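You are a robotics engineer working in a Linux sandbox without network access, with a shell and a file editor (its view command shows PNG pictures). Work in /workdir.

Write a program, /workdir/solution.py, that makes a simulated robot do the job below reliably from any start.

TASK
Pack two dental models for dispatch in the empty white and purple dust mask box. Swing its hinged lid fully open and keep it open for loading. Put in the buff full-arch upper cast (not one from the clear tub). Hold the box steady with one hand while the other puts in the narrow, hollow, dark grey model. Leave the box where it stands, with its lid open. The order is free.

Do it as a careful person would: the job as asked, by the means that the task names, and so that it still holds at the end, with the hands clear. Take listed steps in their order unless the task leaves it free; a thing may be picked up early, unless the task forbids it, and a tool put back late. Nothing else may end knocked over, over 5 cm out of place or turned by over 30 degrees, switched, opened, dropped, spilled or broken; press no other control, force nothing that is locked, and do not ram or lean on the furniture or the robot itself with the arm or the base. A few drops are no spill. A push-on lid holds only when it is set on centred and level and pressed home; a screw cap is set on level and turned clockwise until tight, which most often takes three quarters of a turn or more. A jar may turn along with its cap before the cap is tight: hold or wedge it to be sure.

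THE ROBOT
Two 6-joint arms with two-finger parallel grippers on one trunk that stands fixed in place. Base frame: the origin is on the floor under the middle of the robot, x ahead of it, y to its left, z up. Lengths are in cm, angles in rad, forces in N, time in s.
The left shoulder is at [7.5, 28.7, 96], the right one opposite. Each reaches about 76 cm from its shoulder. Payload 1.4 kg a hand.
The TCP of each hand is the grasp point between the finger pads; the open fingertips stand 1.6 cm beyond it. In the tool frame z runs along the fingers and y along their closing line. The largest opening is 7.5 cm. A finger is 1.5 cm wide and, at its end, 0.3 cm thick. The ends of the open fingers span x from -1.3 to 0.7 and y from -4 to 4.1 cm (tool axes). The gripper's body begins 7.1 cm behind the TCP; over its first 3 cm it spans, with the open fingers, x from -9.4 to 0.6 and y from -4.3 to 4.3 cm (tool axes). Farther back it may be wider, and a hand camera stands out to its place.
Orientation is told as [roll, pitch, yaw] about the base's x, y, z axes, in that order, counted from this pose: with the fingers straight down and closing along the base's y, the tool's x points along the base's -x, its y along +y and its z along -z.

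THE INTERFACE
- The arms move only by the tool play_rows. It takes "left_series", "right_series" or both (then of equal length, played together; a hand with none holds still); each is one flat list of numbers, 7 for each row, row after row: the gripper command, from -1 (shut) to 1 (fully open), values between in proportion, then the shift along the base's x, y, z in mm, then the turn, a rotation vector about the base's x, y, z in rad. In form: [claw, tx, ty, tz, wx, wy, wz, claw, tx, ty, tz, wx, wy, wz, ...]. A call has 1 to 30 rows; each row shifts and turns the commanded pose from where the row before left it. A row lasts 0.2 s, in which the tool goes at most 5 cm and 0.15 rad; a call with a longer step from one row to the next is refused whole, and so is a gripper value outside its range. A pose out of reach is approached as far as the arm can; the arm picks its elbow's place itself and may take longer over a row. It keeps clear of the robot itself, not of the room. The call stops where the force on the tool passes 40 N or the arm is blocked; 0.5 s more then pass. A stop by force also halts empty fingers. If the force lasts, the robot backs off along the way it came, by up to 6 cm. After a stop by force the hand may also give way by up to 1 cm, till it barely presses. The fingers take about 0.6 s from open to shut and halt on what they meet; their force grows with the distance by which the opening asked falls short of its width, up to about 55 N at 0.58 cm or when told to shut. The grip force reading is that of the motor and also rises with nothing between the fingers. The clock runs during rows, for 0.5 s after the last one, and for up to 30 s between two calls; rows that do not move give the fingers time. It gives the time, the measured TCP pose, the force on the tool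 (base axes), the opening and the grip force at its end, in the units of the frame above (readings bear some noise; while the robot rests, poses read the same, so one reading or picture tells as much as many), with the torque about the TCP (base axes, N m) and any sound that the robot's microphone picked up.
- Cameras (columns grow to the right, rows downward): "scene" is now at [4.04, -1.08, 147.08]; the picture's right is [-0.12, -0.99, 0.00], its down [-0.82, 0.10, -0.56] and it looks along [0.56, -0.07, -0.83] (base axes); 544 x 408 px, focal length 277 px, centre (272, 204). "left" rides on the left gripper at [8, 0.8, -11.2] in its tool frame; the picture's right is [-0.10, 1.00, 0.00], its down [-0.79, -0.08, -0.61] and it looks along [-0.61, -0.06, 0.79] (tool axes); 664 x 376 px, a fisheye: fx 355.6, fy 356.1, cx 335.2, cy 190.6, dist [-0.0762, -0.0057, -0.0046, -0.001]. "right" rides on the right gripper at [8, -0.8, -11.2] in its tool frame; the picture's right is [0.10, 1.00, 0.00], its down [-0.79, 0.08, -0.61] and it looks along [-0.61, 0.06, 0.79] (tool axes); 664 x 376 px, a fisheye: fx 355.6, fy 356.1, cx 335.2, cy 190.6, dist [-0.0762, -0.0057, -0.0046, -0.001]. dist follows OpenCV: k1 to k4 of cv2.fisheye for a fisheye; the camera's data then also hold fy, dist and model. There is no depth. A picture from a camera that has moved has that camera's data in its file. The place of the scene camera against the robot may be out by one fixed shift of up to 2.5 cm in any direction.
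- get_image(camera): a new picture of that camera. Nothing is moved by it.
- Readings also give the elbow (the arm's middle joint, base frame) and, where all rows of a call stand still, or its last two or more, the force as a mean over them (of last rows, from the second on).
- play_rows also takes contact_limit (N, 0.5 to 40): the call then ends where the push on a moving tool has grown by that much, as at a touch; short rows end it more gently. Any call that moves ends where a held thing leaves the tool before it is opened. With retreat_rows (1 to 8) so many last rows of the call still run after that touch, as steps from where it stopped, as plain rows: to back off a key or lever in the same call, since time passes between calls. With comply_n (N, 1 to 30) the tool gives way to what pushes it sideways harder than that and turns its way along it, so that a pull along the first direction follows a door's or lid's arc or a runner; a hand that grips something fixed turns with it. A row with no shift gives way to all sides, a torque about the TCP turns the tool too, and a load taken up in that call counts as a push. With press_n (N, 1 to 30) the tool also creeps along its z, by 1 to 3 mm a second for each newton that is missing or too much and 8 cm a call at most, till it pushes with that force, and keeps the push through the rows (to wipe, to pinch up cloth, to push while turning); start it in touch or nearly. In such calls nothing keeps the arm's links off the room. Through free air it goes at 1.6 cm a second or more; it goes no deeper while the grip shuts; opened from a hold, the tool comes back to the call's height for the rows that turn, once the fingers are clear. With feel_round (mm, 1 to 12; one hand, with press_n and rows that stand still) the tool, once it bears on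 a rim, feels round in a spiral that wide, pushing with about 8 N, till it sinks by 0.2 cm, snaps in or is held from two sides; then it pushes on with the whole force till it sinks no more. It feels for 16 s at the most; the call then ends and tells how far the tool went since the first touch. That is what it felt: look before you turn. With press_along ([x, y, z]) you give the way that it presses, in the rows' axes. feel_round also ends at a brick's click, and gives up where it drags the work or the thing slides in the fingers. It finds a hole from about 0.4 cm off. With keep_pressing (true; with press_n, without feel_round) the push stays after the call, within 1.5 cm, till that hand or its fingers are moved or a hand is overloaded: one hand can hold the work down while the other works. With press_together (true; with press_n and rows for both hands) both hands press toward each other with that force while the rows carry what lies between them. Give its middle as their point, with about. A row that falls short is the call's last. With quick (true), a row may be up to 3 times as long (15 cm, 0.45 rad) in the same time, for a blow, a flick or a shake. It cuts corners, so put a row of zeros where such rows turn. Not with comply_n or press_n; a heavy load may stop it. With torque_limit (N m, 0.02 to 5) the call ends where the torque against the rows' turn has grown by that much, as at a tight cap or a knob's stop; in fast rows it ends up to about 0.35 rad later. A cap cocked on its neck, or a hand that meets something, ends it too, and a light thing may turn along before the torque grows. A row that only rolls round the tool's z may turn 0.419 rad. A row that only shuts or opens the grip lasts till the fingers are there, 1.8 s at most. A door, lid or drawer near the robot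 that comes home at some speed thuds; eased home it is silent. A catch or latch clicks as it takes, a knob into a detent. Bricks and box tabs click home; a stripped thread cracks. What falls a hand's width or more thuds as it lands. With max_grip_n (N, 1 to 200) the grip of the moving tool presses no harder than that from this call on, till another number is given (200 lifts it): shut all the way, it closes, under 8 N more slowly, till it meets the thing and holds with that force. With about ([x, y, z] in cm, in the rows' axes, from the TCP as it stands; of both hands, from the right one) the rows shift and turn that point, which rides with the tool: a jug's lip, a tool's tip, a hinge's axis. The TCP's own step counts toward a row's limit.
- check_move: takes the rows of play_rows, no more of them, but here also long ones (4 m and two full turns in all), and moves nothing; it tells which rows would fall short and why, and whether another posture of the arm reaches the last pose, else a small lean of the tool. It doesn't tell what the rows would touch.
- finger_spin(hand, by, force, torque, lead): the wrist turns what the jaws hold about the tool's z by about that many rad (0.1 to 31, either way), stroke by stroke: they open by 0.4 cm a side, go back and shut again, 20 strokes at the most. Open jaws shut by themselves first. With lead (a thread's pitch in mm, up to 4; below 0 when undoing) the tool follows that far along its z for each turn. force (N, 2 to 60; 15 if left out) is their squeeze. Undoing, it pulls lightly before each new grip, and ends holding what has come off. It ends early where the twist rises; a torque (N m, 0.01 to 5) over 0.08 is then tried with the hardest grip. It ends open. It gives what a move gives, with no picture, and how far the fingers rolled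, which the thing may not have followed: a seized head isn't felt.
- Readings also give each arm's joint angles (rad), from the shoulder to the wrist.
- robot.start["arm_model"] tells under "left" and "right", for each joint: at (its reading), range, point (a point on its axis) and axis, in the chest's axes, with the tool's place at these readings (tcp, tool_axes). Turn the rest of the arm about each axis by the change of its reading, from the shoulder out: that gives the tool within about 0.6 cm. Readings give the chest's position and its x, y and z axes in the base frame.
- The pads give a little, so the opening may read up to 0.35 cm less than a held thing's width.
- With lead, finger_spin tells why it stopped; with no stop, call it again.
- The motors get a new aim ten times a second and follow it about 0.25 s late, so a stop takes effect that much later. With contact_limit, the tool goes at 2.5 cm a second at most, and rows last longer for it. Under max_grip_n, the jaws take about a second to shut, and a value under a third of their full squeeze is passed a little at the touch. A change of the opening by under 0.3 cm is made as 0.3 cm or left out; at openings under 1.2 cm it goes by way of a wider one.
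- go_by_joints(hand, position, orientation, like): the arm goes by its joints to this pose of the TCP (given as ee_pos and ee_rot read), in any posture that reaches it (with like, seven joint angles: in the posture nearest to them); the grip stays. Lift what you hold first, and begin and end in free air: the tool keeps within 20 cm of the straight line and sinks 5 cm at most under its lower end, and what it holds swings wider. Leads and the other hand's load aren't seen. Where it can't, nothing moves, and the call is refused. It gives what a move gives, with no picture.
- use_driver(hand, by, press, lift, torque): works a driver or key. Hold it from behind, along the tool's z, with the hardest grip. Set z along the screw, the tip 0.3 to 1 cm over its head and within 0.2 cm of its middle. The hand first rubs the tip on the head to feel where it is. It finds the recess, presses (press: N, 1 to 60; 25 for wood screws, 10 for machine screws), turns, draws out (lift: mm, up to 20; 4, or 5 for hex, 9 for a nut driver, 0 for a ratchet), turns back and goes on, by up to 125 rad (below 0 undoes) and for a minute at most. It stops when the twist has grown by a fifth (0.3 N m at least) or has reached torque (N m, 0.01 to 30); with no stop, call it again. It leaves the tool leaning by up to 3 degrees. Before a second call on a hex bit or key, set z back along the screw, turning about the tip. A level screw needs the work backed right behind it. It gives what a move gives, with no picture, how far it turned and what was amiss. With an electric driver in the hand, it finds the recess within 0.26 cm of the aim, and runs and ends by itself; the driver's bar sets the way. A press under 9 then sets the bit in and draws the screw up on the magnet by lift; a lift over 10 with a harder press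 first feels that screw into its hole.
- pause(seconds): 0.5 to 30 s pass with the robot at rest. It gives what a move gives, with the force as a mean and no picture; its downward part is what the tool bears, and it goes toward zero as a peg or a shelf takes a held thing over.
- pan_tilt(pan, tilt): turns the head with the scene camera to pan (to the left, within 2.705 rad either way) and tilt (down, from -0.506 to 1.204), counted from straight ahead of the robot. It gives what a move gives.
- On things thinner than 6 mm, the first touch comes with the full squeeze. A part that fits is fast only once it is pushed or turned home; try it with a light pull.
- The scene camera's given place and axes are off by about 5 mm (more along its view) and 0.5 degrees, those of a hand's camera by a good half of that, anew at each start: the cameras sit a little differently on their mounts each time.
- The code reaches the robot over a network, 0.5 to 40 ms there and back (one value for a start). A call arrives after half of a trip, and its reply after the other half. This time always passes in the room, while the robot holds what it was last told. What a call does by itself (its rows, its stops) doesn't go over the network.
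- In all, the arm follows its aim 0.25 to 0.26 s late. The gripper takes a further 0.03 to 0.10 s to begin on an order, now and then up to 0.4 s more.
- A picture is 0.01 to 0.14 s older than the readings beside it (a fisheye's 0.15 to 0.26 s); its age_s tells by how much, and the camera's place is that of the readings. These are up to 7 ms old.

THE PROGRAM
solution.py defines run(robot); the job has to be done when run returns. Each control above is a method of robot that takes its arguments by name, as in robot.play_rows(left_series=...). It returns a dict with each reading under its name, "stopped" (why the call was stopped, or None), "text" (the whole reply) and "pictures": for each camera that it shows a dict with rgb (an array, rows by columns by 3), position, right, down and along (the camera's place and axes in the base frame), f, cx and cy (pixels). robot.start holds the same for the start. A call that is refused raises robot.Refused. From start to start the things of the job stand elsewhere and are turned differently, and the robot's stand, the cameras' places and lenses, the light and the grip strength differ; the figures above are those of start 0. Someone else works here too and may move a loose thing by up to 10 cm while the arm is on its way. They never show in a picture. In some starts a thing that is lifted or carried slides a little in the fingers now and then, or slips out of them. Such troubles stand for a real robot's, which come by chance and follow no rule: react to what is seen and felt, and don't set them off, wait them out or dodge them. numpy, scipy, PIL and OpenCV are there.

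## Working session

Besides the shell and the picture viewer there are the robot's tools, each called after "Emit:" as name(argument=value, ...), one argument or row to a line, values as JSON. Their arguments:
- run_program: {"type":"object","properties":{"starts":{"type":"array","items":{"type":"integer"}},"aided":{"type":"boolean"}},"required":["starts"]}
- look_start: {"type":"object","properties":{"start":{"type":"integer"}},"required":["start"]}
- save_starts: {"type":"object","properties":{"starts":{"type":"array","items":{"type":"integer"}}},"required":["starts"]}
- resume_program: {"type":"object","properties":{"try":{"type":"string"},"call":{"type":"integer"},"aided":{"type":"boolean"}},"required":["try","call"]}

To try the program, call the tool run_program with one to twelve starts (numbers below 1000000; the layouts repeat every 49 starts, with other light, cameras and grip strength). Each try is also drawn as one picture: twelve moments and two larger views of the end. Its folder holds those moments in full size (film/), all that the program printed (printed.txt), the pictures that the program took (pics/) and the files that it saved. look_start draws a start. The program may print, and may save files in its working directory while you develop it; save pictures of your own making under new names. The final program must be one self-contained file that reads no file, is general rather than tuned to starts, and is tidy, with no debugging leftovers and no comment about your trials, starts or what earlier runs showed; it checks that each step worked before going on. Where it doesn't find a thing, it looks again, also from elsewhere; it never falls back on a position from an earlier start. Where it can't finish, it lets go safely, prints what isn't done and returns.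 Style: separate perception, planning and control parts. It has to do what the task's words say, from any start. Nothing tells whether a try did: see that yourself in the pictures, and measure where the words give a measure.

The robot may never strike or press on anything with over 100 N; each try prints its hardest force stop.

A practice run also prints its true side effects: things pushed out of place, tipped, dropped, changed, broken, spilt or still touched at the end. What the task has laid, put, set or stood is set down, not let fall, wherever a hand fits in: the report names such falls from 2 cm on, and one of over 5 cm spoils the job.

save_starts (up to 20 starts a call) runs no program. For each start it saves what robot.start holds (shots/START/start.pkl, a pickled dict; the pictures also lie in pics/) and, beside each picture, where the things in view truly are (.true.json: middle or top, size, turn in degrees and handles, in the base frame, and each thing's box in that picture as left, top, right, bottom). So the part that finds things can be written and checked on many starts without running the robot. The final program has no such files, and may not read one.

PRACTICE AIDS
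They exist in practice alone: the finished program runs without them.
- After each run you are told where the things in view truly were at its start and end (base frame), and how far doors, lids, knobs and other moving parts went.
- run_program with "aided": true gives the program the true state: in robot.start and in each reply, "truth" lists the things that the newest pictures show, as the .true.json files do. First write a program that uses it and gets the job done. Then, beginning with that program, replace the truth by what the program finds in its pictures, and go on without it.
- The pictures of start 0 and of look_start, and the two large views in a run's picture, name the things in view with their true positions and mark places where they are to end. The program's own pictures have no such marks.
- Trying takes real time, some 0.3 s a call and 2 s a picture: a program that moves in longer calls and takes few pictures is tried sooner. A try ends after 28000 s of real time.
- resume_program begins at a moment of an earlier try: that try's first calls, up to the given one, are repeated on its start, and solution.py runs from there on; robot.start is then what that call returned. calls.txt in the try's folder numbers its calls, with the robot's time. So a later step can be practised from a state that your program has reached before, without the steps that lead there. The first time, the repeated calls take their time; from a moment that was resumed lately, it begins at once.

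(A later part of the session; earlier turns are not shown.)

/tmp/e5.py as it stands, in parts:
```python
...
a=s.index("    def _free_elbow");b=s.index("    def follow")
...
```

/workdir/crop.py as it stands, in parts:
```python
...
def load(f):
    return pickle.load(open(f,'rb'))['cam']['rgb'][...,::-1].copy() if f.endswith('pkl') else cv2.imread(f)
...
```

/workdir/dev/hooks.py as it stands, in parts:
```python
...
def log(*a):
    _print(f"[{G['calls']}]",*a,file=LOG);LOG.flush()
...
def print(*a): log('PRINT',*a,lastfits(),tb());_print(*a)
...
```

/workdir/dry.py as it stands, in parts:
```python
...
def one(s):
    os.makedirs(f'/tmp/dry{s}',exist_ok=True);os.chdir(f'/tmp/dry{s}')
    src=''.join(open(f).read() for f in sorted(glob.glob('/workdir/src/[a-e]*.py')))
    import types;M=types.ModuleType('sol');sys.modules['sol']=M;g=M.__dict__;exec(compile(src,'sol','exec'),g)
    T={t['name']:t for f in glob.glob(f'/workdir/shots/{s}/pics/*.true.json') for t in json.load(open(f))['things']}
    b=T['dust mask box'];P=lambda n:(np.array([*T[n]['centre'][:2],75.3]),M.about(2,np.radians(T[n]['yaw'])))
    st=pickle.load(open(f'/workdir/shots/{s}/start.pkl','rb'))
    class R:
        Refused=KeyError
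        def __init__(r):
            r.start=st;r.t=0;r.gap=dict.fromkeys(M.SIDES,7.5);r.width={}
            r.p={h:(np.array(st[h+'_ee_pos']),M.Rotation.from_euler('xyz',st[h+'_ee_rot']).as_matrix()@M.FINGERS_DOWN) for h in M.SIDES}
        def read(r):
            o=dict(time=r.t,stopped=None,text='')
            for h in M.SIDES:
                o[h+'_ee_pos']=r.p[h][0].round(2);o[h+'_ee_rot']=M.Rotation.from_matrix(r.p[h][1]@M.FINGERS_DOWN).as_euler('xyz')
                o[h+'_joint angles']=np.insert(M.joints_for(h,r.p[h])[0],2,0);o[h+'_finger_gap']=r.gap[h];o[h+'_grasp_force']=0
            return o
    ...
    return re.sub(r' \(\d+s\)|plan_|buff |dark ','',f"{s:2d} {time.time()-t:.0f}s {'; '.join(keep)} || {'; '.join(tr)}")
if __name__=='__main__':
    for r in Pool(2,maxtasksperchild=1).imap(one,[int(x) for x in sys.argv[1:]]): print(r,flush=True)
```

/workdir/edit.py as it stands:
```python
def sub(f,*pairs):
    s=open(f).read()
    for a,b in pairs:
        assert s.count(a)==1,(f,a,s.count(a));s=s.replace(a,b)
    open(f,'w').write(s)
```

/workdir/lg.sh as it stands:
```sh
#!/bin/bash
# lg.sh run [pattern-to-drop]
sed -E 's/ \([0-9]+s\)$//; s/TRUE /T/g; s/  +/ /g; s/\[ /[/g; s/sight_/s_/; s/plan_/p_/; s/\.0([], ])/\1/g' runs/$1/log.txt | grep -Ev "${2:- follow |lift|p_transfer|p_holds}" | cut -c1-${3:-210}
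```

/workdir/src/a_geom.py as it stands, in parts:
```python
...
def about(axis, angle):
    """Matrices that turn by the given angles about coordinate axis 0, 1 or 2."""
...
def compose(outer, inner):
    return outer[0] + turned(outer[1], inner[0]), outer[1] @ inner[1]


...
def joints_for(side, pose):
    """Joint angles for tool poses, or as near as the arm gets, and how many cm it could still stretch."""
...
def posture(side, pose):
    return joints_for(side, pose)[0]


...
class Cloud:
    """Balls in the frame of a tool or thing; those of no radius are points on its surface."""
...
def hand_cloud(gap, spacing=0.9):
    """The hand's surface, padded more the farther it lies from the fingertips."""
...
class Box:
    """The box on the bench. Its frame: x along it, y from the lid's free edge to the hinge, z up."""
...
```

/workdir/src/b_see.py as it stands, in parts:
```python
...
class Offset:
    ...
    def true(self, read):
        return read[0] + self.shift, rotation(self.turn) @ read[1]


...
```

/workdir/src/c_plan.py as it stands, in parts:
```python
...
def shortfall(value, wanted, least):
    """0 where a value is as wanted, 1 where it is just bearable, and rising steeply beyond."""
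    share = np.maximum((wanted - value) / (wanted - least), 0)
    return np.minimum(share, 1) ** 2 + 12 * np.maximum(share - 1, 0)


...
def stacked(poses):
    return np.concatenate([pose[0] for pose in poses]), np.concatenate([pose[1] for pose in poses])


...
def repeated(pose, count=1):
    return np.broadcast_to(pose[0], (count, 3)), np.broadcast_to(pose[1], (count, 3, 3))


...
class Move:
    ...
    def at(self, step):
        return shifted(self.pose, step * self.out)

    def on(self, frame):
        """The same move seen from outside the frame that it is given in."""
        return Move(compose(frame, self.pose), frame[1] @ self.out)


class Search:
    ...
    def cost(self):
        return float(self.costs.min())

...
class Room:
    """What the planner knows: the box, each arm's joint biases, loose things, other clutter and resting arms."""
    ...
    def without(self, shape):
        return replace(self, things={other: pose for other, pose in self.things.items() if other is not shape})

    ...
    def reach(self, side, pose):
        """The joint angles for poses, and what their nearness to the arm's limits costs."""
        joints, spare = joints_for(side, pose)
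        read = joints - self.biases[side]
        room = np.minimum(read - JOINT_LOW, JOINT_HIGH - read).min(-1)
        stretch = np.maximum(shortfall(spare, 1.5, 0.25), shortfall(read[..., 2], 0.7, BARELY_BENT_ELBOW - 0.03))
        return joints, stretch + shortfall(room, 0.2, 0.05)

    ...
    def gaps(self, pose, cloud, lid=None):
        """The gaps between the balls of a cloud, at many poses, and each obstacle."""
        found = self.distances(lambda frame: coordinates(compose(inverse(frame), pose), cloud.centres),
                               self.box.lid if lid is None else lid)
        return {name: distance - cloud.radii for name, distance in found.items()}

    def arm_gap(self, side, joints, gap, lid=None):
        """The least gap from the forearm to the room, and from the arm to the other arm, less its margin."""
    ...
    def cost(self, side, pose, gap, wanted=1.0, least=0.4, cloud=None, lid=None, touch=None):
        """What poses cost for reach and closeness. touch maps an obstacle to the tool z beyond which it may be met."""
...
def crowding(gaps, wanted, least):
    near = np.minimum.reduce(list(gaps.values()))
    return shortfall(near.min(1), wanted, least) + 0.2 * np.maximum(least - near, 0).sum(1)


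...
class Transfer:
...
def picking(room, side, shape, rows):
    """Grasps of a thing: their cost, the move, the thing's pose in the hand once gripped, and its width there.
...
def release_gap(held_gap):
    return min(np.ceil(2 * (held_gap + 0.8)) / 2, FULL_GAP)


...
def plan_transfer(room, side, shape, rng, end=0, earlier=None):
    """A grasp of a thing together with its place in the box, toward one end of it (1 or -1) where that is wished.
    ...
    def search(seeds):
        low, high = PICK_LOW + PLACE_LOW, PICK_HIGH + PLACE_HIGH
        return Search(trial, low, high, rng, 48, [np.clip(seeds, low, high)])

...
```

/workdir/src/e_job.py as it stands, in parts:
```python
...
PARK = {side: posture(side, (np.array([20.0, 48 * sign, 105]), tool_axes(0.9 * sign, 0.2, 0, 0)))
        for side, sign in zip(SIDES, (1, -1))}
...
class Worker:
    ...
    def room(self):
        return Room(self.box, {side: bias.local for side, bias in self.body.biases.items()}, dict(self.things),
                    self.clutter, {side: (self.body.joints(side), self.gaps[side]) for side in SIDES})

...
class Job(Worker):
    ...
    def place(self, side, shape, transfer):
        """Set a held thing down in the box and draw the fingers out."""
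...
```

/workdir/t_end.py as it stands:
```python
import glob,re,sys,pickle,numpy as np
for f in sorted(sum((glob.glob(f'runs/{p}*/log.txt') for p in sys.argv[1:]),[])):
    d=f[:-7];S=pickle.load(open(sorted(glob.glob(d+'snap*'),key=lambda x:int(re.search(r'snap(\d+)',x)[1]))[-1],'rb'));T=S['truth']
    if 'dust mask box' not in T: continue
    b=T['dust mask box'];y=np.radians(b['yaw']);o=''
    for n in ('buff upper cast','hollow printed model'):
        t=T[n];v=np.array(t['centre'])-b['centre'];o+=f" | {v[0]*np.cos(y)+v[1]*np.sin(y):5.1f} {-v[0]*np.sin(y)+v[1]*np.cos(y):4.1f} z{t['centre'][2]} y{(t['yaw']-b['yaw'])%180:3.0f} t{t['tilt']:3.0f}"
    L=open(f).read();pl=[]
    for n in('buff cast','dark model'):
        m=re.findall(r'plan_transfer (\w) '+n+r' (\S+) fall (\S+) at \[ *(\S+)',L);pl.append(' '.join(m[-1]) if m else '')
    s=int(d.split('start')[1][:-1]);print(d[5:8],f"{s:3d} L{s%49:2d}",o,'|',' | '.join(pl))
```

Emit:
run_program(
  starts=[49,71,59,117,122,115,158,159,103,134],
  aided=true,
)

```text
start 49: the program ran to its end; ended at 450 s after 132 calls; force stops 0; side effects: none; picture: runs/039_start49/film.png
truly, at the start (base frame, cm): dust mask box lid middle [63.0, -5.0, 80.9], turned to -0.0 degrees (shut 0.0, open 110.0); buff upper cast middle [55.6, -20.5, 75.4], turned 138.0 degrees; dust mask box middle [63.0, -5.0, 77.4], turned 156.0 degrees; hollow printed model middle [64.1, 18.3, 75.4], turned 158.0 degrees; small base former middle [59.2, 28.7, 75.6], turned -90.0 degrees
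truly, at the end (base frame, cm): dust mask box lid middle [60.9, -10.8, 85.1], turned to 110.0 degrees (shut 0.0, open 110.0); buff upper cast middle [61.1, -5.2, 75.8], turned 102.0 degrees; dust mask box middle [63.2, -5.0, 77.4], turned 158.0 degrees; hollow printed model middle [66.4, -6.8, 75.8], turned 145.0 degrees
truly, parts that move: dust mask box lid turns from 0 (shut) to 110 (open) degrees: -0 at the start, -0 to 110 on the way, 110 at the end

start 71: the program ran to its end; ended at 540 s after 141 calls; force stops 0; side effects: none; picture: runs/039_start71/film.png
truly, at the start (base frame, cm): dust mask box lid middle [64.1, 7.5, 80.9], turned to -0.0 degrees (shut 0.0, open 110.0); buff upper cast middle [50.0, -11.7, 75.4], turned 122.0 degrees; dust mask box middle [64.1, 7.5, 77.4], turned 160.0 degrees; hollow printed model middle [48.5, 27.4, 75.4], turned 176.0 degrees; small base former middle [59.2, 33.7, 75.6], turned -90.0 degrees
truly, at the end (base frame, cm): dust mask box lid middle [63.2, 2.2, 85.1], turned to 110.0 degrees (shut 0.0, open 110.0); buff upper cast middle [63.5, 8.8, 75.8], turned 138.0 degrees; dust mask box middle [65.0, 8.2, 77.4], turned 163.0 degrees; hollow printed model middle [68.0, 7.2, 75.7], turned 175.0 degrees
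truly, parts that move: dust mask box lid turns from 0 (shut) to 110 (open) degrees: -0 at the start, -0 to 110 on the way, 110 at the end; collet ring turns from 0 (shut) to 60 (open) degrees: 0 at the start, 0 to 0 on the way, 0 at the end
Setback: stopped in row 4 (left hand): the held thing left the tool; the commanded pose is now the measured one

start 59: the program ran to its end; ended at 2054 s after 657 calls; force stops 0; side effects: none; picture: runs/039_start59/film.png
truly, at the start (base frame, cm): dust mask box lid middle [68.9, 1.1, 80.9], turned to -0.0 degrees (shut 0.0, open 110.0); buff upper cast middle [49.3, -6.6, 75.4], turned -1.0 degrees; dust mask box middle [68.9, 1.1, 77.4], turned 93.0 degrees; hollow printed model middle [48.8, 11.3, 75.4], turned 138.0 degrees; microfibre cloth middle [55.2, -47.2, 74.3], its own corners [[42.8, -36.5, 74.3], [44.2, -58.8, 74.4], [66.9, -57.5, 74.3], [65.4, -35.2, 74.4]], 100% lying open; sponge middle [43.0, -75.0, 75.6]
truly, at the end (base frame, cm): dust mask box lid middle [61.3, -3.1, 85.1], turned to 109.9 degrees (shut 0.0, open 110.0); buff upper cast middle [67.1, -5.3, 75.8], turned -50.0 degrees; dust mask box middle [67.5, -2.8, 77.4], turned 93.0 degrees; hollow printed model middle [69.5, 3.8, 78.0], turned -170.0 degrees; handpiece middle [48.4, 59.8, 75.3], turned 53.0 degrees; collet ring middle [48.8, 59.4, 75.3], turned to 0.0 degrees (shut 0.0, open 60.0)
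truly, parts that move: dust mask box lid turns from 0 (shut) to 110 (open) degrees: -0 at the start, -0 to 110 on the way, 109.9 at the end; collet ring turns from 0 (shut) to 60 (open) degrees: 0 at the start, 0 to 0 on the way, 0 at the end
Setback: something is in the way of the right hand
Setback: something is in the way of the right hand
Setback: stopped in row 7 (right hand): the held thing left the tool; the commanded pose is now the measured one
Setback: something is in the way of the right hand
Setback: something is in the way of the right hand
Setback: an arm fell short of its aim
Setback: stopped in row 24 (right hand): the held thing left the tool; the commanded pose is now the measured one
Setback: something is in the way of the right hand
Setback: something is in the way of the right hand
Setback: something is in the way of the right hand
Setback: something is in the way of the right hand
Setback: stopped in row 7 (right hand): the held thing left the tool; the commanded pose is now the measured one
Setback: something is in the way of the left hand
Setback: something is in the way of the left hand
Setback: something is in the way of the left hand

start 117: the program ran to its end; ended at 441 s after 132 calls; force stops 0; side effects: none; picture: runs/039_start117/film.png
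truly, at the start (base frame, cm): dust mask box lid middle [64.0, -4.4, 80.9], turned to -0.0 degrees (shut 0.0, open 110.0); buff upper cast middle [47.3, -26.5, 75.4], turned -153.0 degrees; dust mask box middle [64.0, -4.4, 77.4], turned 121.0 degrees; hollow printed model middle [52.2, 11.8, 75.4], turned -169.0 degrees; small base former middle [54.2, 28.7, 75.6], turned -90.0 degrees
truly, at the end (base frame, cm): dust mask box lid middle [58.8, -7.9, 85.1], turned to 110.0 degrees (shut 0.0, open 110.0); buff upper cast middle [62.7, -2.7, 75.8], turned -111.0 degrees; dust mask box middle [64.0, -4.3, 77.4], turned 125.0 degrees; hollow printed model middle [59.9, -1.0, 76.9], turned -115.0 degrees; handpiece middle [48.4, 54.8, 75.3], turned 53.0 degrees; collet ring middle [48.8, 54.4, 75.3], turned to 0.0 degrees (shut 0.0, open 60.0)
truly, parts that move: dust mask box lid turns from 0 (shut) to 110 (open) degrees: -0 at the start, -0 to 110 on the way, 110 at the end; collet ring turns from 0 (shut) to 60 (open) degrees: 0 at the start, 0 to 0 on the way, 0 at the end

start 122: the program ran to its end; ended at 502 s after 144 calls; force stops 0; side effects: none; picture: runs/039_start122/film.png
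truly, at the start (base frame, cm): dust mask box lid middle [65.4, 2.3, 80.9], turned to -0.0 degrees (shut 0.0, open 110.0); buff upper cast middle [53.3, -30.1, 75.4], turned 29.0 degrees; dust mask box middle [65.4, 2.3, 77.4], turned 66.0 degrees; hollow printed model middle [55.5, 18.1, 75.4], turned -172.0 degrees; small base former middle [59.2, 28.7, 75.6], turned -90.0 degrees
truly, at the end (base frame, cm): dust mask box lid middle [59.3, 4.9, 85.1], turned to 110.0 degrees (shut 0.0, open 110.0); buff upper cast middle [64.1, 0.0, 75.8], turned 76.0 degrees; dust mask box middle [64.9, 2.0, 77.4], turned 63.0 degrees; hollow printed model middle [66.8, 5.8, 75.8], turned -130.0 degrees
truly, parts that move: dust mask box lid turns from 0 (shut) to 110 (open) degrees: -0 at the start, -0 to 110 on the way, 110 at the end; collet ring turns from 0 (shut) to 60 (open) degrees: 0 at the start, 0 to 0 on the way, 0 at the end
Setback: stopped in row 5 (right hand): the held thing left the tool; the commanded pose is now the measured one

start 115: the program ran to its end; ended at 1243 s after 345 calls; force stops 0; side effects: none; picture: runs/039_start115/film.png
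truly, at the start (base frame, cm): dust mask box lid middle [61.5, 0.2, 80.9], turned to -0.0 degrees (shut 0.0, open 110.0); buff upper cast middle [45.1, -9.2, 75.4], turned 40.0 degrees; dust mask box middle [61.5, 0.2, 77.4], turned 39.0 degrees; hollow printed model middle [41.4, 13.5, 75.4], turned 75.0 degrees; small base former middle [54.2, 28.7, 75.6], turned -90.0 degrees; white cast scrap middle [59.2, 35.6, 76.7], turned -66.0 degrees
truly, at the end (base frame, cm): dust mask box lid middle [58.1, 4.8, 85.1], turned to 107.9 degrees (shut 0.0, open 110.0); buff upper cast middle [59.5, -0.4, 75.8], turned -5.0 degrees; dust mask box middle [61.7, -0.1, 77.4], turned 37.0 degrees; hollow printed model middle [63.5, 1.5, 76.0], turned -161.0 degrees; handpiece middle [48.4, 54.8, 75.3], turned 53.0 degrees; collet ring middle [48.8, 54.4, 75.3], turned to 0.0 degrees (shut 0.0, open 60.0)
truly, parts that move: dust mask box lid turns from 0 (shut) to 110 (open) degrees: -0 at the start, -0 to 110 on the way, 107.9 at the end; collet ring turns from 0 (shut) to 60 (open) degrees: 0 at the start, 0 to 0 on the way, 0 at the end
Setback: stopped in row 7 (right hand): the held thing left the tool; the commanded pose is now the measured one
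Setback: the fingers did not shut well on the dark model
Setback: the fingers did not shut well on the dark model
Setback: the fingers did not shut well on the dark model
Setback: the fingers did not shut well on the dark model
Setback: something is in the way of the left hand
Setback: something is in the way of the left hand
Setback: the fingers did not shut well on the dark model
Setback: stopped in row 11 (left hand): the held thing left the tool; the commanded pose is now the measured one

start 158: the program ran to its end; ended at 868 s after 235 calls; force stops 0; side effects: none; picture: runs/039_start158/film.png
truly, at the start (base frame, cm): dust mask box lid middle [67.0, 8.6, 80.9], turned to -0.0 degrees (shut 0.0, open 110.0); buff upper cast middle [46.1, -14.1, 75.4], turned 113.0 degrees; dust mask box middle [67.0, 8.6, 77.4], turned 81.0 degrees; hollow printed model middle [48.7, 22.6, 75.4], turned 172.0 degrees; small base former middle [54.2, 33.8, 75.6], turned -90.0 degrees
truly, at the end (base frame, cm): dust mask box lid middle [60.1, 12.2, 85.1], turned to 110.0 degrees (shut 0.0, open 110.0); buff upper cast middle [67.2, 10.0, 75.8], turned 117.0 degrees; dust mask box middle [66.1, 10.1, 77.4], turned 71.0 degrees; hollow printed model middle [65.4, 15.9, 76.1], turned -145.0 degrees; handpiece middle [48.4, 59.8, 75.3], turned 53.0 degrees; collet ring middle [48.8, 59.4, 75.3], turned to 0.0 degrees (shut 0.0, open 60.0)
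truly, parts that move: dust mask box lid turns from 0 (shut) to 110 (open) degrees: -0 at the start, -0 to 110 on the way, 110 at the end; collet ring turns from 0 (shut) to 60 (open) degrees: 0 at the start, 0 to 0 on the way, 0 at the end
Setback: the buff cast has been moved
Setback: something is in the way of the right hand
Setback: stopped in row 4 (left hand): the held thing left the tool; the commanded pose is now the measured one

start 159: the program ran to its end; ended at 396 s after 124 calls; force stops 0; side effects: none; picture: runs/039_start159/film.png
truly, at the start (base frame, cm): dust mask box lid middle [62.9, -4.1, 80.9], turned to -0.0 degrees (shut 0.0, open 110.0); buff upper cast middle [44.8, -15.9, 75.4], turned -65.0 degrees; dust mask box middle [62.9, -4.1, 77.4], turned 33.0 degrees; hollow printed model middle [42.4, 9.5, 75.4], turned -120.0 degrees; small base former middle [54.2, 23.7, 75.6], turned -90.0 degrees
truly, at the end (base frame, cm): dust mask box lid middle [59.7, 1.1, 85.1], turned to 110.0 degrees (shut 0.0, open 110.0); buff upper cast middle [60.2, -4.6, 75.8], turned -125.0 degrees; dust mask box middle [63.2, -4.1, 77.4], turned 34.0 degrees; hollow printed model middle [66.8, -0.9, 75.8], turned 14.0 degrees; handpiece middle [48.4, 49.8, 75.3], turned 53.0 degrees; collet ring middle [48.8, 49.4, 75.3], turned to 0.0 degrees (shut 0.0, open 60.0)
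truly, parts that move: dust mask box lid turns from 0 (shut) to 110 (open) degrees: -0 at the start, -0 to 110 on the way, 110 at the end; collet ring turns from 0 (shut) to 60 (open) degrees: 0 at the start, 0 to 0 on the way, 0 at the end

start 103: the program ran to its end; ended at 529 s after 132 calls; force stops 0; side effects: none; picture: runs/039_start103/film.png
truly, at the start (base frame, cm): dust mask box lid middle [59.4, -3.4, 80.9], turned to -0.0 degrees (shut 0.0, open 110.0); buff upper cast middle [40.2, -14.5, 75.4], turned -138.0 degrees; dust mask box middle [59.4, -3.4, 77.4], turned 35.0 degrees; hollow printed model middle [42.5, 24.2, 75.4], turned 168.0 degrees; small base former middle [54.2, 23.7, 75.6], turned -90.0 degrees
truly, at the end (base frame, cm): dust mask box lid middle [56.1, 1.7, 85.1], turned to 110.0 degrees (shut 0.0, open 110.0); buff upper cast middle [62.0, -2.4, 75.8], turned -37.0 degrees; dust mask box middle [59.7, -3.5, 77.4], turned 35.0 degrees; hollow printed model middle [65.0, -0.8, 78.1], turned -154.0 degrees; handpiece middle [48.4, 49.8, 75.3], turned 53.0 degrees; collet ring middle [48.8, 49.4, 75.3], turned to 0.0 degrees (shut 0.0, open 60.0)
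truly, parts that move: dust mask box lid turns from 0 (shut) to 110 (open) degrees: -0 at the start, -0 to 110 on the way, 110 at the end; collet ring turns from 0 (shut) to 60 (open) degrees: 0 at the start, 0 to 0 on the way, 0 at the end
Setback: the buff cast has been moved

start 134: the program ran to its end; ended at 580 s after 187 calls; force stops 0; side effects: none; picture: runs/039_start134/film.png
truly, at the start (base frame, cm): dust mask box lid middle [61.9, -0.1, 80.9], turned to -0.0 degrees (shut 0.0, open 110.0); buff upper cast middle [50.1, -28.4, 75.4], turned 26.0 degrees; dust mask box middle [61.9, -0.1, 77.4], turned 61.0 degrees; hollow printed model middle [38.1, 11.7, 75.4], turned 71.0 degrees; small base former middle [54.2, 28.7, 75.6], turned -90.0 degrees; white cast scrap middle [59.2, 35.6, 76.7], turned -66.0 degrees
truly, at the end (base frame, cm): dust mask box lid middle [56.9, 2.8, 85.1], turned to 110.0 degrees (shut 0.0, open 110.0); buff upper cast middle [62.1, 0.1, 75.8], turned 72.0 degrees; dust mask box middle [62.3, -0.3, 77.4], turned 60.0 degrees; hollow printed model middle [66.3, 5.2, 77.9], turned 46.0 degrees; handpiece middle [48.4, 54.8, 75.3], turned 53.0 degrees; collet ring middle [48.8, 54.4, 75.3], turned to 0.0 degrees (shut 0.0, open 60.0)
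truly, parts that move: dust mask box lid turns from 0 (shut) to 110 (open) degrees: -0 at the start, -0 to 110 on the way, 110 at the end; collet ring turns from 0 (shut) to 60 (open) degrees: 0 at the start, 0 to 0 on the way, 0 at the end
Setback: stopped in row 6 (right hand): the held thing left the tool; the commanded pose is now the measured one
Setback: stopped in row 6 (right hand): the held thing left the tool; the commanded pose is now the measured one
```

```bash
cd /workdir && rm -rf src_bak6 && cp -r src src_bak6 && python t_end.py 039; ./lg.sh 039_start59 'lift|shots|follow|p_holds|p_transfer|s_thing|s_closely' 200 | sed -n 8,60p
```

```text
039 103 L 5  |   2.5 -0.4 z75.8 y108 t  0 |   5.9 -0.8 z78.1 y171 t 46 | r 2.14 2.6 2.5 | l 6.19 3.8 6.6
039 115 L17  |  -1.9  1.1 z75.8 y138 t  0 |   2.4  0.2 z76.0 y162 t 80 | r 4.26 3.7 -2.5 | l 7.47 3.8 -0.
039 117 L19  |   2.1  0.1 z75.8 y124 t  0 |   5.1  1.5 z76.9 y120 t 56 | l 7.06 3.6 1.8 | l 3.14 2.7 4.7
039 122 L24  |  -2.1 -0.2 z75.8 y 13 t  0 |   4.2  0.0 z75.8 y167 t  0 | r 6.06 3.7 -3.5 | l 11.71 4.3 4.1
039 134 L36  |   0.2  0.4 z75.8 y 12 t  0 |   6.8 -0.7 z77.9 y166 t 48 | r 6.37 3.8 -1.1 | l 6.57 3.8 5.9
039 158 L11  |   0.3 -1.1 z75.8 y 46 t  0 |   5.3  2.6 z76.1 y144 t107 | l 16.94 4.6 -3.5 | l 3.40 2.7 5.1
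039 159 L12  |  -2.8  1.3 z75.8 y 21 t  0 |   4.8  0.6 z75.8 y160 t  0 | r 3.28 3.0 -2.5 | r 4.21 2.7 3.8
039  49 L 0  |   1.9  1.0 z75.8 y124 t  0 |  -3.6  0.5 z75.8 y167 t  0 | r 4.49 3.5 2.7 | l 3.59 2.6 -2.8
039  59 L10  |  -2.5  0.5 z75.8 y 37 t  0 |   6.5 -2.3 z78.0 y 97 t 98 | r 9.37 3.8 -3.2 | l 4.61 3.6 6.3
039  71 L22  |   1.6 -0.1 z75.8 y155 t  0 |  -3.2  0.1 z75.7 y 12 t119 | l 3.40 3.2 2.6 | l 2.19 2.3 -5.1
[34] lid_angle 39
[35] s_box #9 l box 69.5 0.8 95 lid 38 T[69.3, 0.9] 95 t0 lid 36.8 [0.2 0.7 -0.7 1. 1.2 0. ] d[-0.02 0.05 -0.06] <259 0.86 l38> <256 0.86 l39>
[42] survey #10 box 69 0.7 97 lid 110 T[68.9, 0.8] 97 t0 lid 109 <236 0.86 l109> <236 0.86 l108> b[49.2 -6.7 75.3] 5 up1 d[48.9 11. 75.3] 134 up1 | T[49.3, -6.6, 75.4] -1 t0 T[48.8, 11.3, 75.4] 138 t0
[42] p_roles dark model l 8.8 press 5.1
[42] p_roles buff cast r 18.1 
[52] descend r [-0.3 -0.1 0.3] [-0.2 -0.2 -0.8] [-0. 0. -0.5] [0.2 0.3 0.8] [-0. 0. 0.2]
[55] set_gap r gap 5.41 F 34.1
[60] s_box #15 r box 69 0.7 97 lid 110 T[68.9, 0.8] 97 t0 lid 109 [0.3 -0.7 1.5 -2.1 1.1 -2.2] d[0.1 -0.08 -0.1 ] <168 0.81 l109>
[65] descend r [-0.1 0.3 0.2] [0.1 -0.3 0. ] [0.2 -0.2 0.2] [0.4 -0.1 1.2] [0.4 -0. 1. ]
[65] PRINT Setback: something is in the way of the right hand T[68.3, 0.6] 96 t6 lid 110.0
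[67] set_gap r gap 5.44 F 18.6
[76] survey #18 box 68.3 0.3 93 lid 106 T[68.1, 0.3] 92 t0 lid 106 <236 0.85 l104> <235 0.84 l105> d[49. 11.2 75.3] 134 up1 b[54.5 -6.8 76.8] 158 up-0 | T[54.9, -6.7, 75.4] 1 t0 T[48.8, 11.3, 75.4] 13
[76] p_stroke r 0.00 ->119
[79] lid_angle 105
[80] s_box #20 r box 68.3 0.3 93 lid 105 T[68.1, 0.3] 92 t0 lid 106 [0.4 -1. 1.5 -1.9 1. -2.1] d[-0.04 0.01 0.24] <307 0.81 l105> <305 0.81 l105>
[87] survey #21 box 68.3 0.2 93 lid 110 T[68.1, 0.3] 92 t0 lid 110 <245 0.88 l109> <244 0.87 l109> d[49.1 11.2 75.3] 135 up1 b[54.2 -6.7 76.8] 156 up-0 | T[54.9, -6.7, 75.4] 1 t0 T[48.8, 11.3, 75.4] 1
[87] p_roles dark model l 8.3 pinch 4.3
[87] p_roles buff cast r 11.6 
[97] descend r [-0. 0.1 -0.1] [0.2 -0. -0. ] [0.1 -0.1 0.1] [-0.1 0.1 -0.2] [-0. 0.1 -0.1]
[100] set_gap r gap 5.58 F 31.9
[104] s_box #26 r box 68.3 0.2 93 lid 110 T[68.1, 0.3] 92 t0 lid 110 [0.2 -0.8 1.7 -2.1 0.9 -2.2] d[0.02 -0.22 -0.14] <190 0.81 l109>
[109] descend r [-0.3 0.1 -0.4] [0.1 -0.1 0.7] [0.2 0.2 0.3] [0.8 -0.1 1.6] [0.8 -0.1 1.5]
[109] PRINT Setback: something is in the way of the right hand T[68.3, 0.4] 93 t0 lid 110.0
[111] set_gap r gap 5.58 F 17.6
[120] survey #29 box 68.3 0.3 92 lid 110 T[68.1, 0.3] 92 t0 lid 110 <253 0.92 l109> <255 0.91 l109> d[49. 11.2 75.3] 135 up1 b[54.4 -6.4 75.3] 11 up1 | T[54.8, -6.4, 75.4] 2 t0 T[48.8, 11.3, 75.4] 138
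[120] p_roles dark model l 8.1 pinch 3.6
[120] p_roles buff cast r 16.4 
[129] descend r [-0. 0. 0.] [-0. -0. -0.1] [-0. -0. -0.4] [0.2 0.1 0.5] [0.1 0.1 0.4]
[132] set_gap r gap 5.41 F 33.9
[134] NOTE ['stopped in row 7 (right hand): the held thing left the tool; the commanded pose is now the measured one'] stopped in row 7 (right hand): the held thing left the tool; the commanded pose i
[134] PRINT Setback: stopped in row 7 (right hand): the held thing left the tool; the commanded pose is now the measured one T[68.1, 0.3] 92 t0 lid 110.0
[136] set_gap r gap 0 F 44.4
[139] survey #36 box 68.3 0.3 92 lid 110 T[68.1, 0.3] 92 t0 lid 110 <254 0.90 l109> <250 0.91 l109> d[49.2 11.4 75.3] 140 up1 b[54.4 -7. 75.3] 23 up1 | T[54.6, -7, 75.4] 17 t0 T[48.8, 11.3, 75.4] 138 
[139] p_roles dark model l 9.1 press 5.0
[139] p_roles buff cast r 15.9 
[149] descend r [0.1 0.1 -0. ] [-0.1 -0. -0.1] [0.1 -0. -0.1] [0.1 0. 0.1] [0.2 0. -0. ]
[152] set_gap r gap 5.44 F 33.4
[156] s_box #41 r box 68.3 0.3 92 lid 110 T[68.1, 0.3] 92 t0 lid 110 [0.4 -1. 2. -2.1 0.9 -2.2] d[-0.14 0.12 -0.09] <177 0.76 l109>
[162] descend r [0. 0. 0.2] [0.2 0.1 1. ] [-0.1 0.1 -0.6] [0.3 -0.1 0.7] [0.5 0.3 1.6] [0.6 0.3 1.6]
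[162] PRINT Setback: something is in the way of the right hand T[68.1, 0.3] 92 t0 lid 110.0
[164] set_gap r gap 5.37 F 18.2
[173] survey #44 box 68.5 -0.7 89 lid 110 T[68.3, -0.7] 89 t0 lid 110 <245 0.88 l109> <240 0.86 l108> d[48.9 11.2 75.3] 140 up1 b[54.9 -6.8 75.3] 21 up1 | T[55.2, -6.9, 75.4] 18 t0 T[48.8, 11.3, 75.4]
[173] p_roles dark model l 7.6 pinch 3.0
[173] p_roles buff cast r 15.7 
[182] descend r [-0. -0.2 -0.2] [-0.1 0. -0.1] [-0. 0. 0.2] [0. 0. 0.1] [0.1 -0.1 0. ]
[185] set_gap r gap 5.44 F 33.8
[189] s_box #49 r box 68.5 -0.7 89 lid 110 T[68.3, -0.7] 89 t0 lid 110 [0. -0.8 2. -2.2 0.9 -2.1] d[0.03 -0.34 -0.26] <125 0.93 l110>
[196] descend r [-0.2 -0.1 -0.9] [0. -0.1 0.1] [0.2 0.2 0.5] [0.2 -0. 0.8] [0.2 0.1 0.7] [0.5 0.1 2.3] [0.5 0.2 2.3]
[196] PRINT Setback: something is in the way of the right hand T[68.3, -0.5] 89 t3 lid 110.0
[198] set_gap r gap 5.41 F 17.8
[200] PRINT Setback: an arm fell short of its aim T[67.9, -0.9] 86 t0 lid 109.9
[202] set_gap r gap 5.44 F 18.2
[210] survey #54 box 68 -0.9 86 lid 110 T[67.9, -0.9] 86 t0 lid 109.9 <230 0.86 l109> <233 0.84 l109> d[49. 11.2 75.3] 135 up1 b[55.8 -6.5 75.3] 17 up1 | T[55.8, -6.4, 75.4] 10 t0 T[48.8, 11.3, 75.4] 
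```

View /workdir/runs/039_start134/film.png

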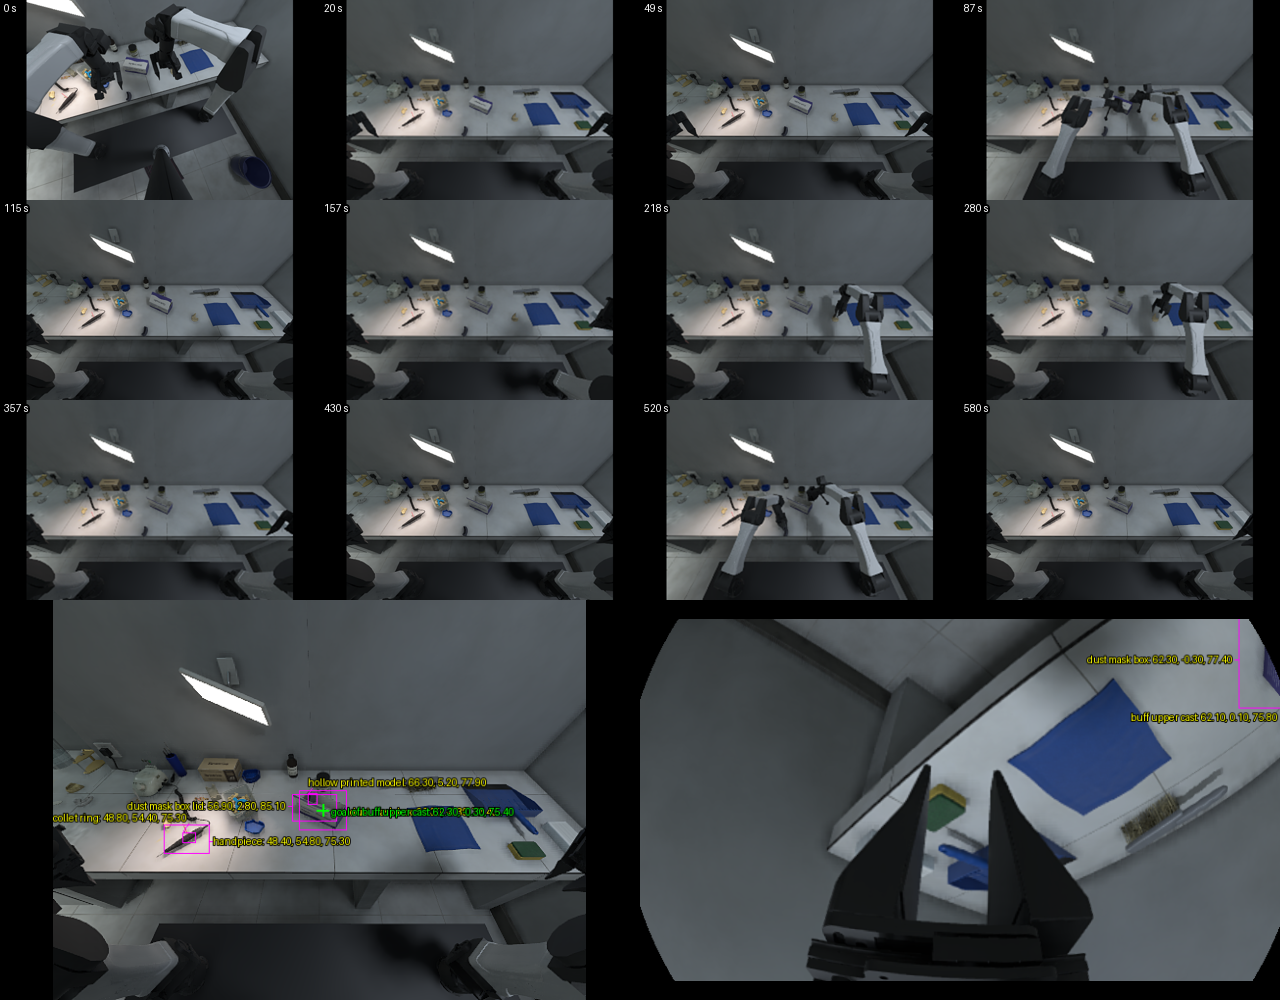

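```bash
cd /workdir && cat t_fall.py | head -30; cat > t_brk.py <<'EOF'
# cost breakdown of transfers: t_brk.py shape layout:side ...
import sys,glob,json,types,numpy as np
from multiprocessing import Pool
np.set_printoptions(precision=2,suppress=True,linewidth=200)
src=''.join(open(f).read() for f in sorted(glob.glob('/workdir/src/[a-e]*.py')))
M=types.ModuleType('sol');sys.modules['sol']=M;exec(compile(src,'sol','exec'),M.__dict__)
def room_of(s):
    T={t['name']:t for f in glob.glob(f'/workdir/shots/{s}/pics/*.true.json') for t in json.load(open(f))['things']}
    b=T['dust mask box'];P=lambda n:(np.array([*T[n]['centre'][:2],75.3]),M.about(2,np.radians(T[n]['yaw'])))
    return M.Room(M.Box(*b['centre'][:2],np.radians(b['yaw']),M.LID_STOP),{h:np.zeros(6) for h in M.SIDES},{M.CAST:P('buff upper cast'),M.MODEL:P('hollow printed model')},None,{h:(M.PARK[h],7.5) for h in M.SIDES})
def brk(room,side,shape,t):
    gap=M.release_gap(np.linalg.norm(np.diff(shape.grips[0],axis=0))+.3)
    pc=M.picking(room,side,shape,t.row[None,:len(M.PICK_LOW)])[0][0];mv=t.place.on(room.box.pose);r=room.without(shape)
    poses=M.stacked([M.repeated(mv.at(s)) for s in (0,2,4.5,8)])
    g=r.gaps(poses,M.hand_cloud(gap,1.1));sk=r.gaps(M.compose(poses,t.held),M.Cloud(shape.skin,np.zeros(1,np.float32)))
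    return (f"{side[0]} {t.cost:5.1f} pick {pc:.1f} fall {t.fall:.1f} row {t.row[len(M.PICK_LOW):]} spare {M.joints_for(side,poses)[1].min():.2f} reach {r.reach(side,poses)[1].max():.1f}"
      f" hand w{g['walls'].min():.2f} l{g['lid'].min(1)} skin w{sk['walls'].min():.2f} l{sk['lid'].min():.2f} arm {r.arm_gap(side,M.posture(side,poses),gap).min():.1f}")
def one(a):
    s,h=a.split(':');side={'l':'left','r':'right'}[h];room=room_of(int(s));shape={'c':M.CAST,'m':M.MODEL}[sys.argv[1]]
    return '\n'.join(f"L{s} "+brk(room,side,shape,M.plan_transfer(room,side,shape,np.random.default_rng(k))) for k in range(3))
if __name__=='__main__':
    for r in Pool(2).imap(one,sys.argv[2:]): print(r,flush=True)
EOF
export OMP_NUM_THREADS=1 OPENBLAS_NUM_THREADS=1; time python t_brk.py c 10:r 10:l 11:r 11:l 19:l 19:r 24:r 36:r
```

```text
import glob,re,pickle
for f in sorted(glob.glob('runs/02[59]*/log.txt')+glob.glob('runs/03*/log.txt')):
    L=open(f).read().split('\n');out=[];fall=None
    for l in L:
        m=re.search(r'plan_transfer (\w) (\w+) \w+ (\S+) fall (\S+)',l)
        if m: last=m
        if 'descend' in l and l.count('[')>=7 and 'sight_closely' not in prev:
            z=l.split('[')[-1].strip('] ').split()[2];out.append(f"{last[2][0]}{last[1]} c{float(last[3]):.1f} f{last[4]}+{z}")
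        if 'sight' in l: prev=l
    h=re.findall(r'plan_roles dark model \w \S+ (\w+ \S+)',' '.join(L))
    print(f[6:8],'L%2d'%(int(f.split('start')[1].split('/')[0])%49),' | '.join(out),h[-1] if h else '')
L10 r  16.1 pick 0.2 fall 3.2 row [ 1.1   0.56  0.23 -4.67 -0.16  1.84  0.86] spare 0.21 reach 1.4 hand w0.02 l[-0.04 -0.06 -0.03  1.63] skin w0.79 l2.94 arm 4.5
L10 r  16.5 pick 0.5 fall 3.3 row [ 1.1   0.56  0.23 -4.71 -0.08  1.85  0.85] spare 0.25 reach 1.0 hand w0.00 l[-0.04 -0.06 -0.05  1.59] skin w0.84 l2.86 arm 4.6
L10 r  16.6 pick 0.2 fall 3.2 row [ 1.09  0.57  0.23 -4.67 -0.06  1.52  0.85] spare 0.01 reach 3.3 hand w-0.01 l[-0.04 -0.06 -0.02  1.63] skin w0.89 l2.68 arm 4.6
L10 l  16.1 pick 0.3 fall 2.9 row [ 1.01 -0.56 -0.17  4.98  0.35  1.23  1.  ] spare -0.27 reach 6.0 hand w-0.05 l[-0.06 -0.06  0.25  2.36] skin w1.02 l2.22 arm 2.2
L10 l  15.5 pick 0.2 fall 3.0 row [ 1.09 -0.59 -0.25  5.06  0.35  1.26  0.99] spare 0.24 reach 1.1 hand w-0.05 l[-0.03 -0.05  0.31  2.51] skin w0.94 l2.20 arm 2.4
L10 l  15.7 pick 0.2 fall 2.4 row [ 1.04 -0.59 -0.21  4.05  0.38  0.95  0.73] spare 1.25 reach 0.0 hand w-0.04 l[-0.06 -0.08 -0.09  0.81] skin w0.92 l2.27 arm 2.2
L11 r  14.7 pick 0.3 fall 2.7 row [ 1.    0.45  0.09 -5.06  0.53  1.07  0.88] spare 0.66 reach 0.5 hand w-0.01 l[-0.01  0.   -0.03  1.32] skin w1.18 l2.39 arm 2.0
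L11 r  15.2 pick 0.5 fall 2.4 row [ 1.03  0.48  0.11 -5.17  0.67  0.75  0.83] spare 1.19 reach 0.1 hand w-0.03 l[-0.03 -0.07 -0.02  1.53] skin w0.95 l2.27 arm 2.0
L11 r  15.0 pick 0.8 fall 3.1 row [ 1.04  0.47  0.14 -5.85  1.    1.58  0.92] spare 1.35 reach 0.0 hand w0.00 l[0.03 0.02 0.21 1.98] skin w0.65 l1.96 arm 2.0
L11 l  15.1 pick 0.2 fall 2.8 row [ 0.64 -0.52 -2.    6.08  0.24  1.5   0.99] spare 2.00 reach 0.0 hand w0.02 l[0.26 0.18 0.02 0.  ] skin w0.36 l0.38 arm 1.8
L11 l  17.3 pick 0.4 fall 3.2 row [ 0.96 -0.72 -0.07  4.48 -0.13  1.93  0.86] spare -0.34 reach 6.6 hand w-0.02 l[-0.08 -0.09 -0.01  1.61] skin w0.74 l1.73 arm 1.5
L11 l  17.6 pick 1.1 fall 3.8 row [ 0.81 -0.45 -0.35  3.46 -1.11  2.52  0.69] spare 1.03 reach 0.1 hand w-0.07 l[-0.05  0.24  0.72  2.54] skin w0.78 l1.21 arm 1.1
L19 l   6.4 pick 0.7 fall 3.7 row [ 0.69  0.06 -0.53  3.   -1.03  2.84  0.58] spare 1.82 reach 0.0 hand w0.35 l[0.37 0.86 1.47 3.07] skin w1.17 l1.29 arm 0.9
L19 l   5.9 pick 0.9 fall 3.8 row [ 0.69  0.03 -0.52  1.83 -0.88  2.88  0.69] spare 0.77 reach 0.3 hand w0.40 l[0.4  1.06 1.89 3.74] skin w1.12 l1.39 arm 0.9
L19 l   6.3 pick 0.7 fall 3.7 row [ 0.71  0.08 -0.6   2.98 -0.79  2.81  0.81] spare 2.37 reach 0.0 hand w0.35 l[0.38 1.11 2.03 3.97] skin w1.00 l1.34 arm 0.9
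L19 r  10.8 pick 2.5 fall 4.2 row [ 0.58 -0.05 -0.07  4.29  0.06  2.52  0.43] spare 0.27 reach 1.0 hand w0.72 l[0.4  0.44 1.11 2.08] skin w0.95 l1.61 arm 1.9
L19 r   9.9 pick 1.5 fall 4.2 row [ 0.6   0.03 -0.05  4.33 -0.4   4.15  0.7 ] spare 0.26 reach 1.0 hand w0.49 l[0.4  0.77 1.88 3.42] skin w0.55 l0.87 arm 1.9
L19 r  10.5 pick 2.4 fall 4.1 row [ 0.58 -0.03 -0.06  4.47 -0.    2.32  0.56] spare 0.28 reach 1.0 hand w0.56 l[0.4  0.6  1.47 2.68] skin w1.14 l2.08 arm 1.9
L24 r   7.0 pick 0.7 fall 3.8 row [ 0.7   0.04  0.72 -3.34 -0.03  2.66  0.85] spare 1.68 reach 0.0 hand w0.32 l[0.32 1.23 2.99 4.9 ] skin w1.48 l2.21 arm 1.9
L24 r   6.1 pick 0.8 fall 3.7 row [ 0.69  0.02  0.49 -3.38 -0.01  2.56  0.71] spare 1.26 reach 0.0 hand w0.35 l[0.37 0.99 1.77 3.55] skin w1.65 l2.39 arm 1.9
L24 r   6.0 pick 0.7 fall 3.8 row [ 0.7   0.01  0.48 -3.3  -0.19  2.67  0.82] spare 1.38 reach 0.0 hand w0.35 l[0.36 1.1  2.02 3.95] skin w1.00 l2.48 arm 1.9
L36 r   4.2 pick 0.3 fall 3.7 row [ 0.59  0.17  0.49 -1.2   0.72  2.57  0.63] spare 1.63 reach 0.0 hand w0.42 l[0.44 1.22 2.19 3.92] skin w0.93 l1.59 arm 3.8
L36 r   5.5 pick 1.0 fall 3.8 row [ 0.93  0.87 -0.93  2.41 -0.66  1.94  0.57] spare 1.21 reach 0.1 hand w0.45 l[0.46 1.01 1.99 3.06] skin w1.41 l1.91 arm 3.8
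L36 r   5.9 pick 1.3 fall 3.8 row [ 0.64  0.76 -0.89 -3.08  0.19  2.19  0.68] spare 1.85 reach 0.0 hand w0.40 l[0.44 0.85 1.76 3.04] skin w0.71 l0.99 arm 3.8
real	1m8.723s
user	2m5.762s
sys	0m0.228s
```

```bash
cd /workdir && python - <<'EOF'
from edit import sub
sub('src/c_plan.py',("""    near = np.minimum.reduce(list(gaps.values()))
    return shortfall(near.min(1), wanted, least) + 0.2 * np.maximum(least - near, 0).sum(1)
""",'''    """What gaps cost. The card is so thin that going through it hardly shows in them, so each near point adds."""
    near = np.minimum.reduce(list(gaps.values()))
    touch = np.maximum(least / 2 - near.min(1), 0)
    return shortfall(near.min(1), wanted, least) + 40 * touch + 0.2 * np.maximum(least - near, 0).sum(1)
'''))
EOF
export OMP_NUM_THREADS=1 OPENBLAS_NUM_THREADS=1; time python t_brk.py c 10:r 10:l 11:r 11:l;  python t_brk.py m 10:r 10:l 11:r 11:l | awk 'NR%3==1'
```

```text
L10 r  25.7 pick 2.0 fall 6.4 row [ 0.95  0.23  0.46 -4.56 -1.59  3.69  0.7 ] spare 0.59 reach 0.5 hand w0.40 l[0.42 0.85 2.27 4.46] skin w1.11 l3.65 arm 4.2
L10 r  26.0 pick 1.4 fall 6.5 row [ 0.92  0.23  0.45 -4.56 -1.3   4.26  0.48] spare 0.29 reach 0.9 hand w0.40 l[0.41 0.41 1.34 3.2 ] skin w0.66 l2.07 arm 4.1
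L10 r  25.2 pick 1.7 fall 6.3 row [ 0.92  0.23  0.46 -4.58 -1.2   4.29  0.61] spare 0.33 reach 0.9 hand w0.41 l[0.4  0.59 1.81 3.94] skin w0.76 l1.66 arm 4.1
L10 l  18.5 pick 0.9 fall 4.9 row [ 0.86 -0.34 -0.52  3.61 -0.08  3.71  0.76] spare 0.29 reach 0.9 hand w0.24 l[0.25 0.85 2.17 3.85] skin w0.53 l2.05 arm 2.2
L10 l  22.5 pick 2.1 fall 5.5 row [ 0.92 -0.44 -0.5   3.77  0.08  4.19  0.62] spare 0.23 reach 1.2 hand w0.27 l[0.35 0.94 2.11 3.68] skin w0.90 l1.84 arm 2.2
L10 l  17.1 pick 1.7 fall 4.5 row [ 0.86 -0.31 -0.51  3.5  -0.1   3.34  0.67] spare 0.27 reach 1.0 hand w0.24 l[0.24 0.67 1.82 3.33] skin w0.45 l2.02 arm 2.2
L11 r  16.9 pick 1.7 fall 3.7 row [ 1.01  0.31  0.5  -5.29 -0.43  2.23  0.88] spare 1.39 reach 0.0 hand w0.13 l[0.35 1.33 2.56 4.48] skin w0.48 l3.20 arm 2.0
L11 r  14.6 pick 1.8 fall 4.8 row [ 1.07  0.8  -0.53 -6.88 -0.1   2.79  0.94] spare 0.91 reach 0.2 hand w0.41 l[0.42 0.84 1.35 2.05] skin w0.46 l2.30 arm 2.0
L11 r  16.9 pick 1.3 fall 5.3 row [ 1.1   0.75 -0.52 -6.22 -0.63  3.23  0.66] spare 0.96 reach 0.2 hand w0.40 l[0.41 1.   1.67 2.46] skin w0.82 l2.86 arm 1.9
L11 l  14.7 pick 2.7 fall 4.7 row [ 0.64 -0.   -0.11  4.67 -0.67  2.9   0.47] spare 0.26 reach 1.0 hand w0.49 l[0.4  0.43 1.24 2.38] skin w1.96 l2.69 arm 1.1
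L11 l  12.0 pick 1.7 fall 4.4 row [ 0.64 -0.   -0.12  4.09 -0.6   3.76  0.68] spare 0.25 reach 1.0 hand w0.56 l[0.41 0.71 1.82 3.36] skin w0.82 l0.81 arm 1.2
L11 l  12.6 pick 1.3 fall 4.6 row [ 0.64  0.01 -0.11  4.13 -0.75  4.01  0.64] spare 0.28 reach 0.9 hand w0.56 l[0.4  0.66 1.73 3.21] skin w0.96 l0.90 arm 1.2
L10 r  14.8 pick 2.0 fall 4.5 row [ 0.94  0.19  0.45 -4.69 -0.28  3.77  0.7 ] spare 0.33 reach 0.9 hand w0.31 l[0.36 0.63 1.53 3.44] skin w0.50 l0.67 arm 2.4
L10 l   4.5 pick 0.5 fall 3.2 row [ 0.91 -0.16 -0.41  3.65 -1.35  1.27  0.76] spare 1.18 reach 0.1 hand w0.42 l[0.42 0.88 2.11 4.21] skin w1.01 l3.02 arm 3.6
L11 r   8.6 pick 1.9 fall 3.8 row [ 0.73  0.5   2.   -6.33 -0.47  2.17  0.76] spare 0.30 reach 0.9 hand w0.40 l[0.4  0.4  0.45 0.42] skin w0.57 l1.89 arm 1.7
L11 l   4.2 pick 0.4 fall 3.3 row [ 0.69 -0.04 -0.12  5.55 -0.22  0.94  0.63] spare 1.09 reach 0.1 hand w0.62 l[0.59 0.86 1.98 3.51] skin w1.21 l1.35 arm 2.6
real	0m39.620s
user	1m14.622s
sys	0m0.156s
```

```bash
cd /workdir && python - <<'EOF'
import pickle,glob,re,cv2,numpy as np
tiles=[]
for r in ['039_start59','039_start117','039_start122','039_start158','039_start159','039_start103','039_start49','039_start71']:
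    L=open(f'runs/{r}/log.txt').read()
    n=int(re.search(r'sight_closely #(\d+)',L)[1])
    d=pickle.load(open(glob.glob(f'runs/{r}/snap{n:02d}_*.pkl')[0],'rb'));im=np.asarray(d['cam']['rgb'])
    t=im[60:220,235:435].astype(float);t=(t/np.percentile(t,99)*255).clip(0,255).astype(np.uint8)
    tiles.append(cv2.resize(t,None,fx=1.7,fy=1.7,interpolation=cv2.INTER_CUBIC)[...,::-1])
cv2.imwrite('v/b.png',np.vstack([np.hstack(tiles[:4]),np.hstack(tiles[4:])]))
EOF
```

```text
(no output)
```

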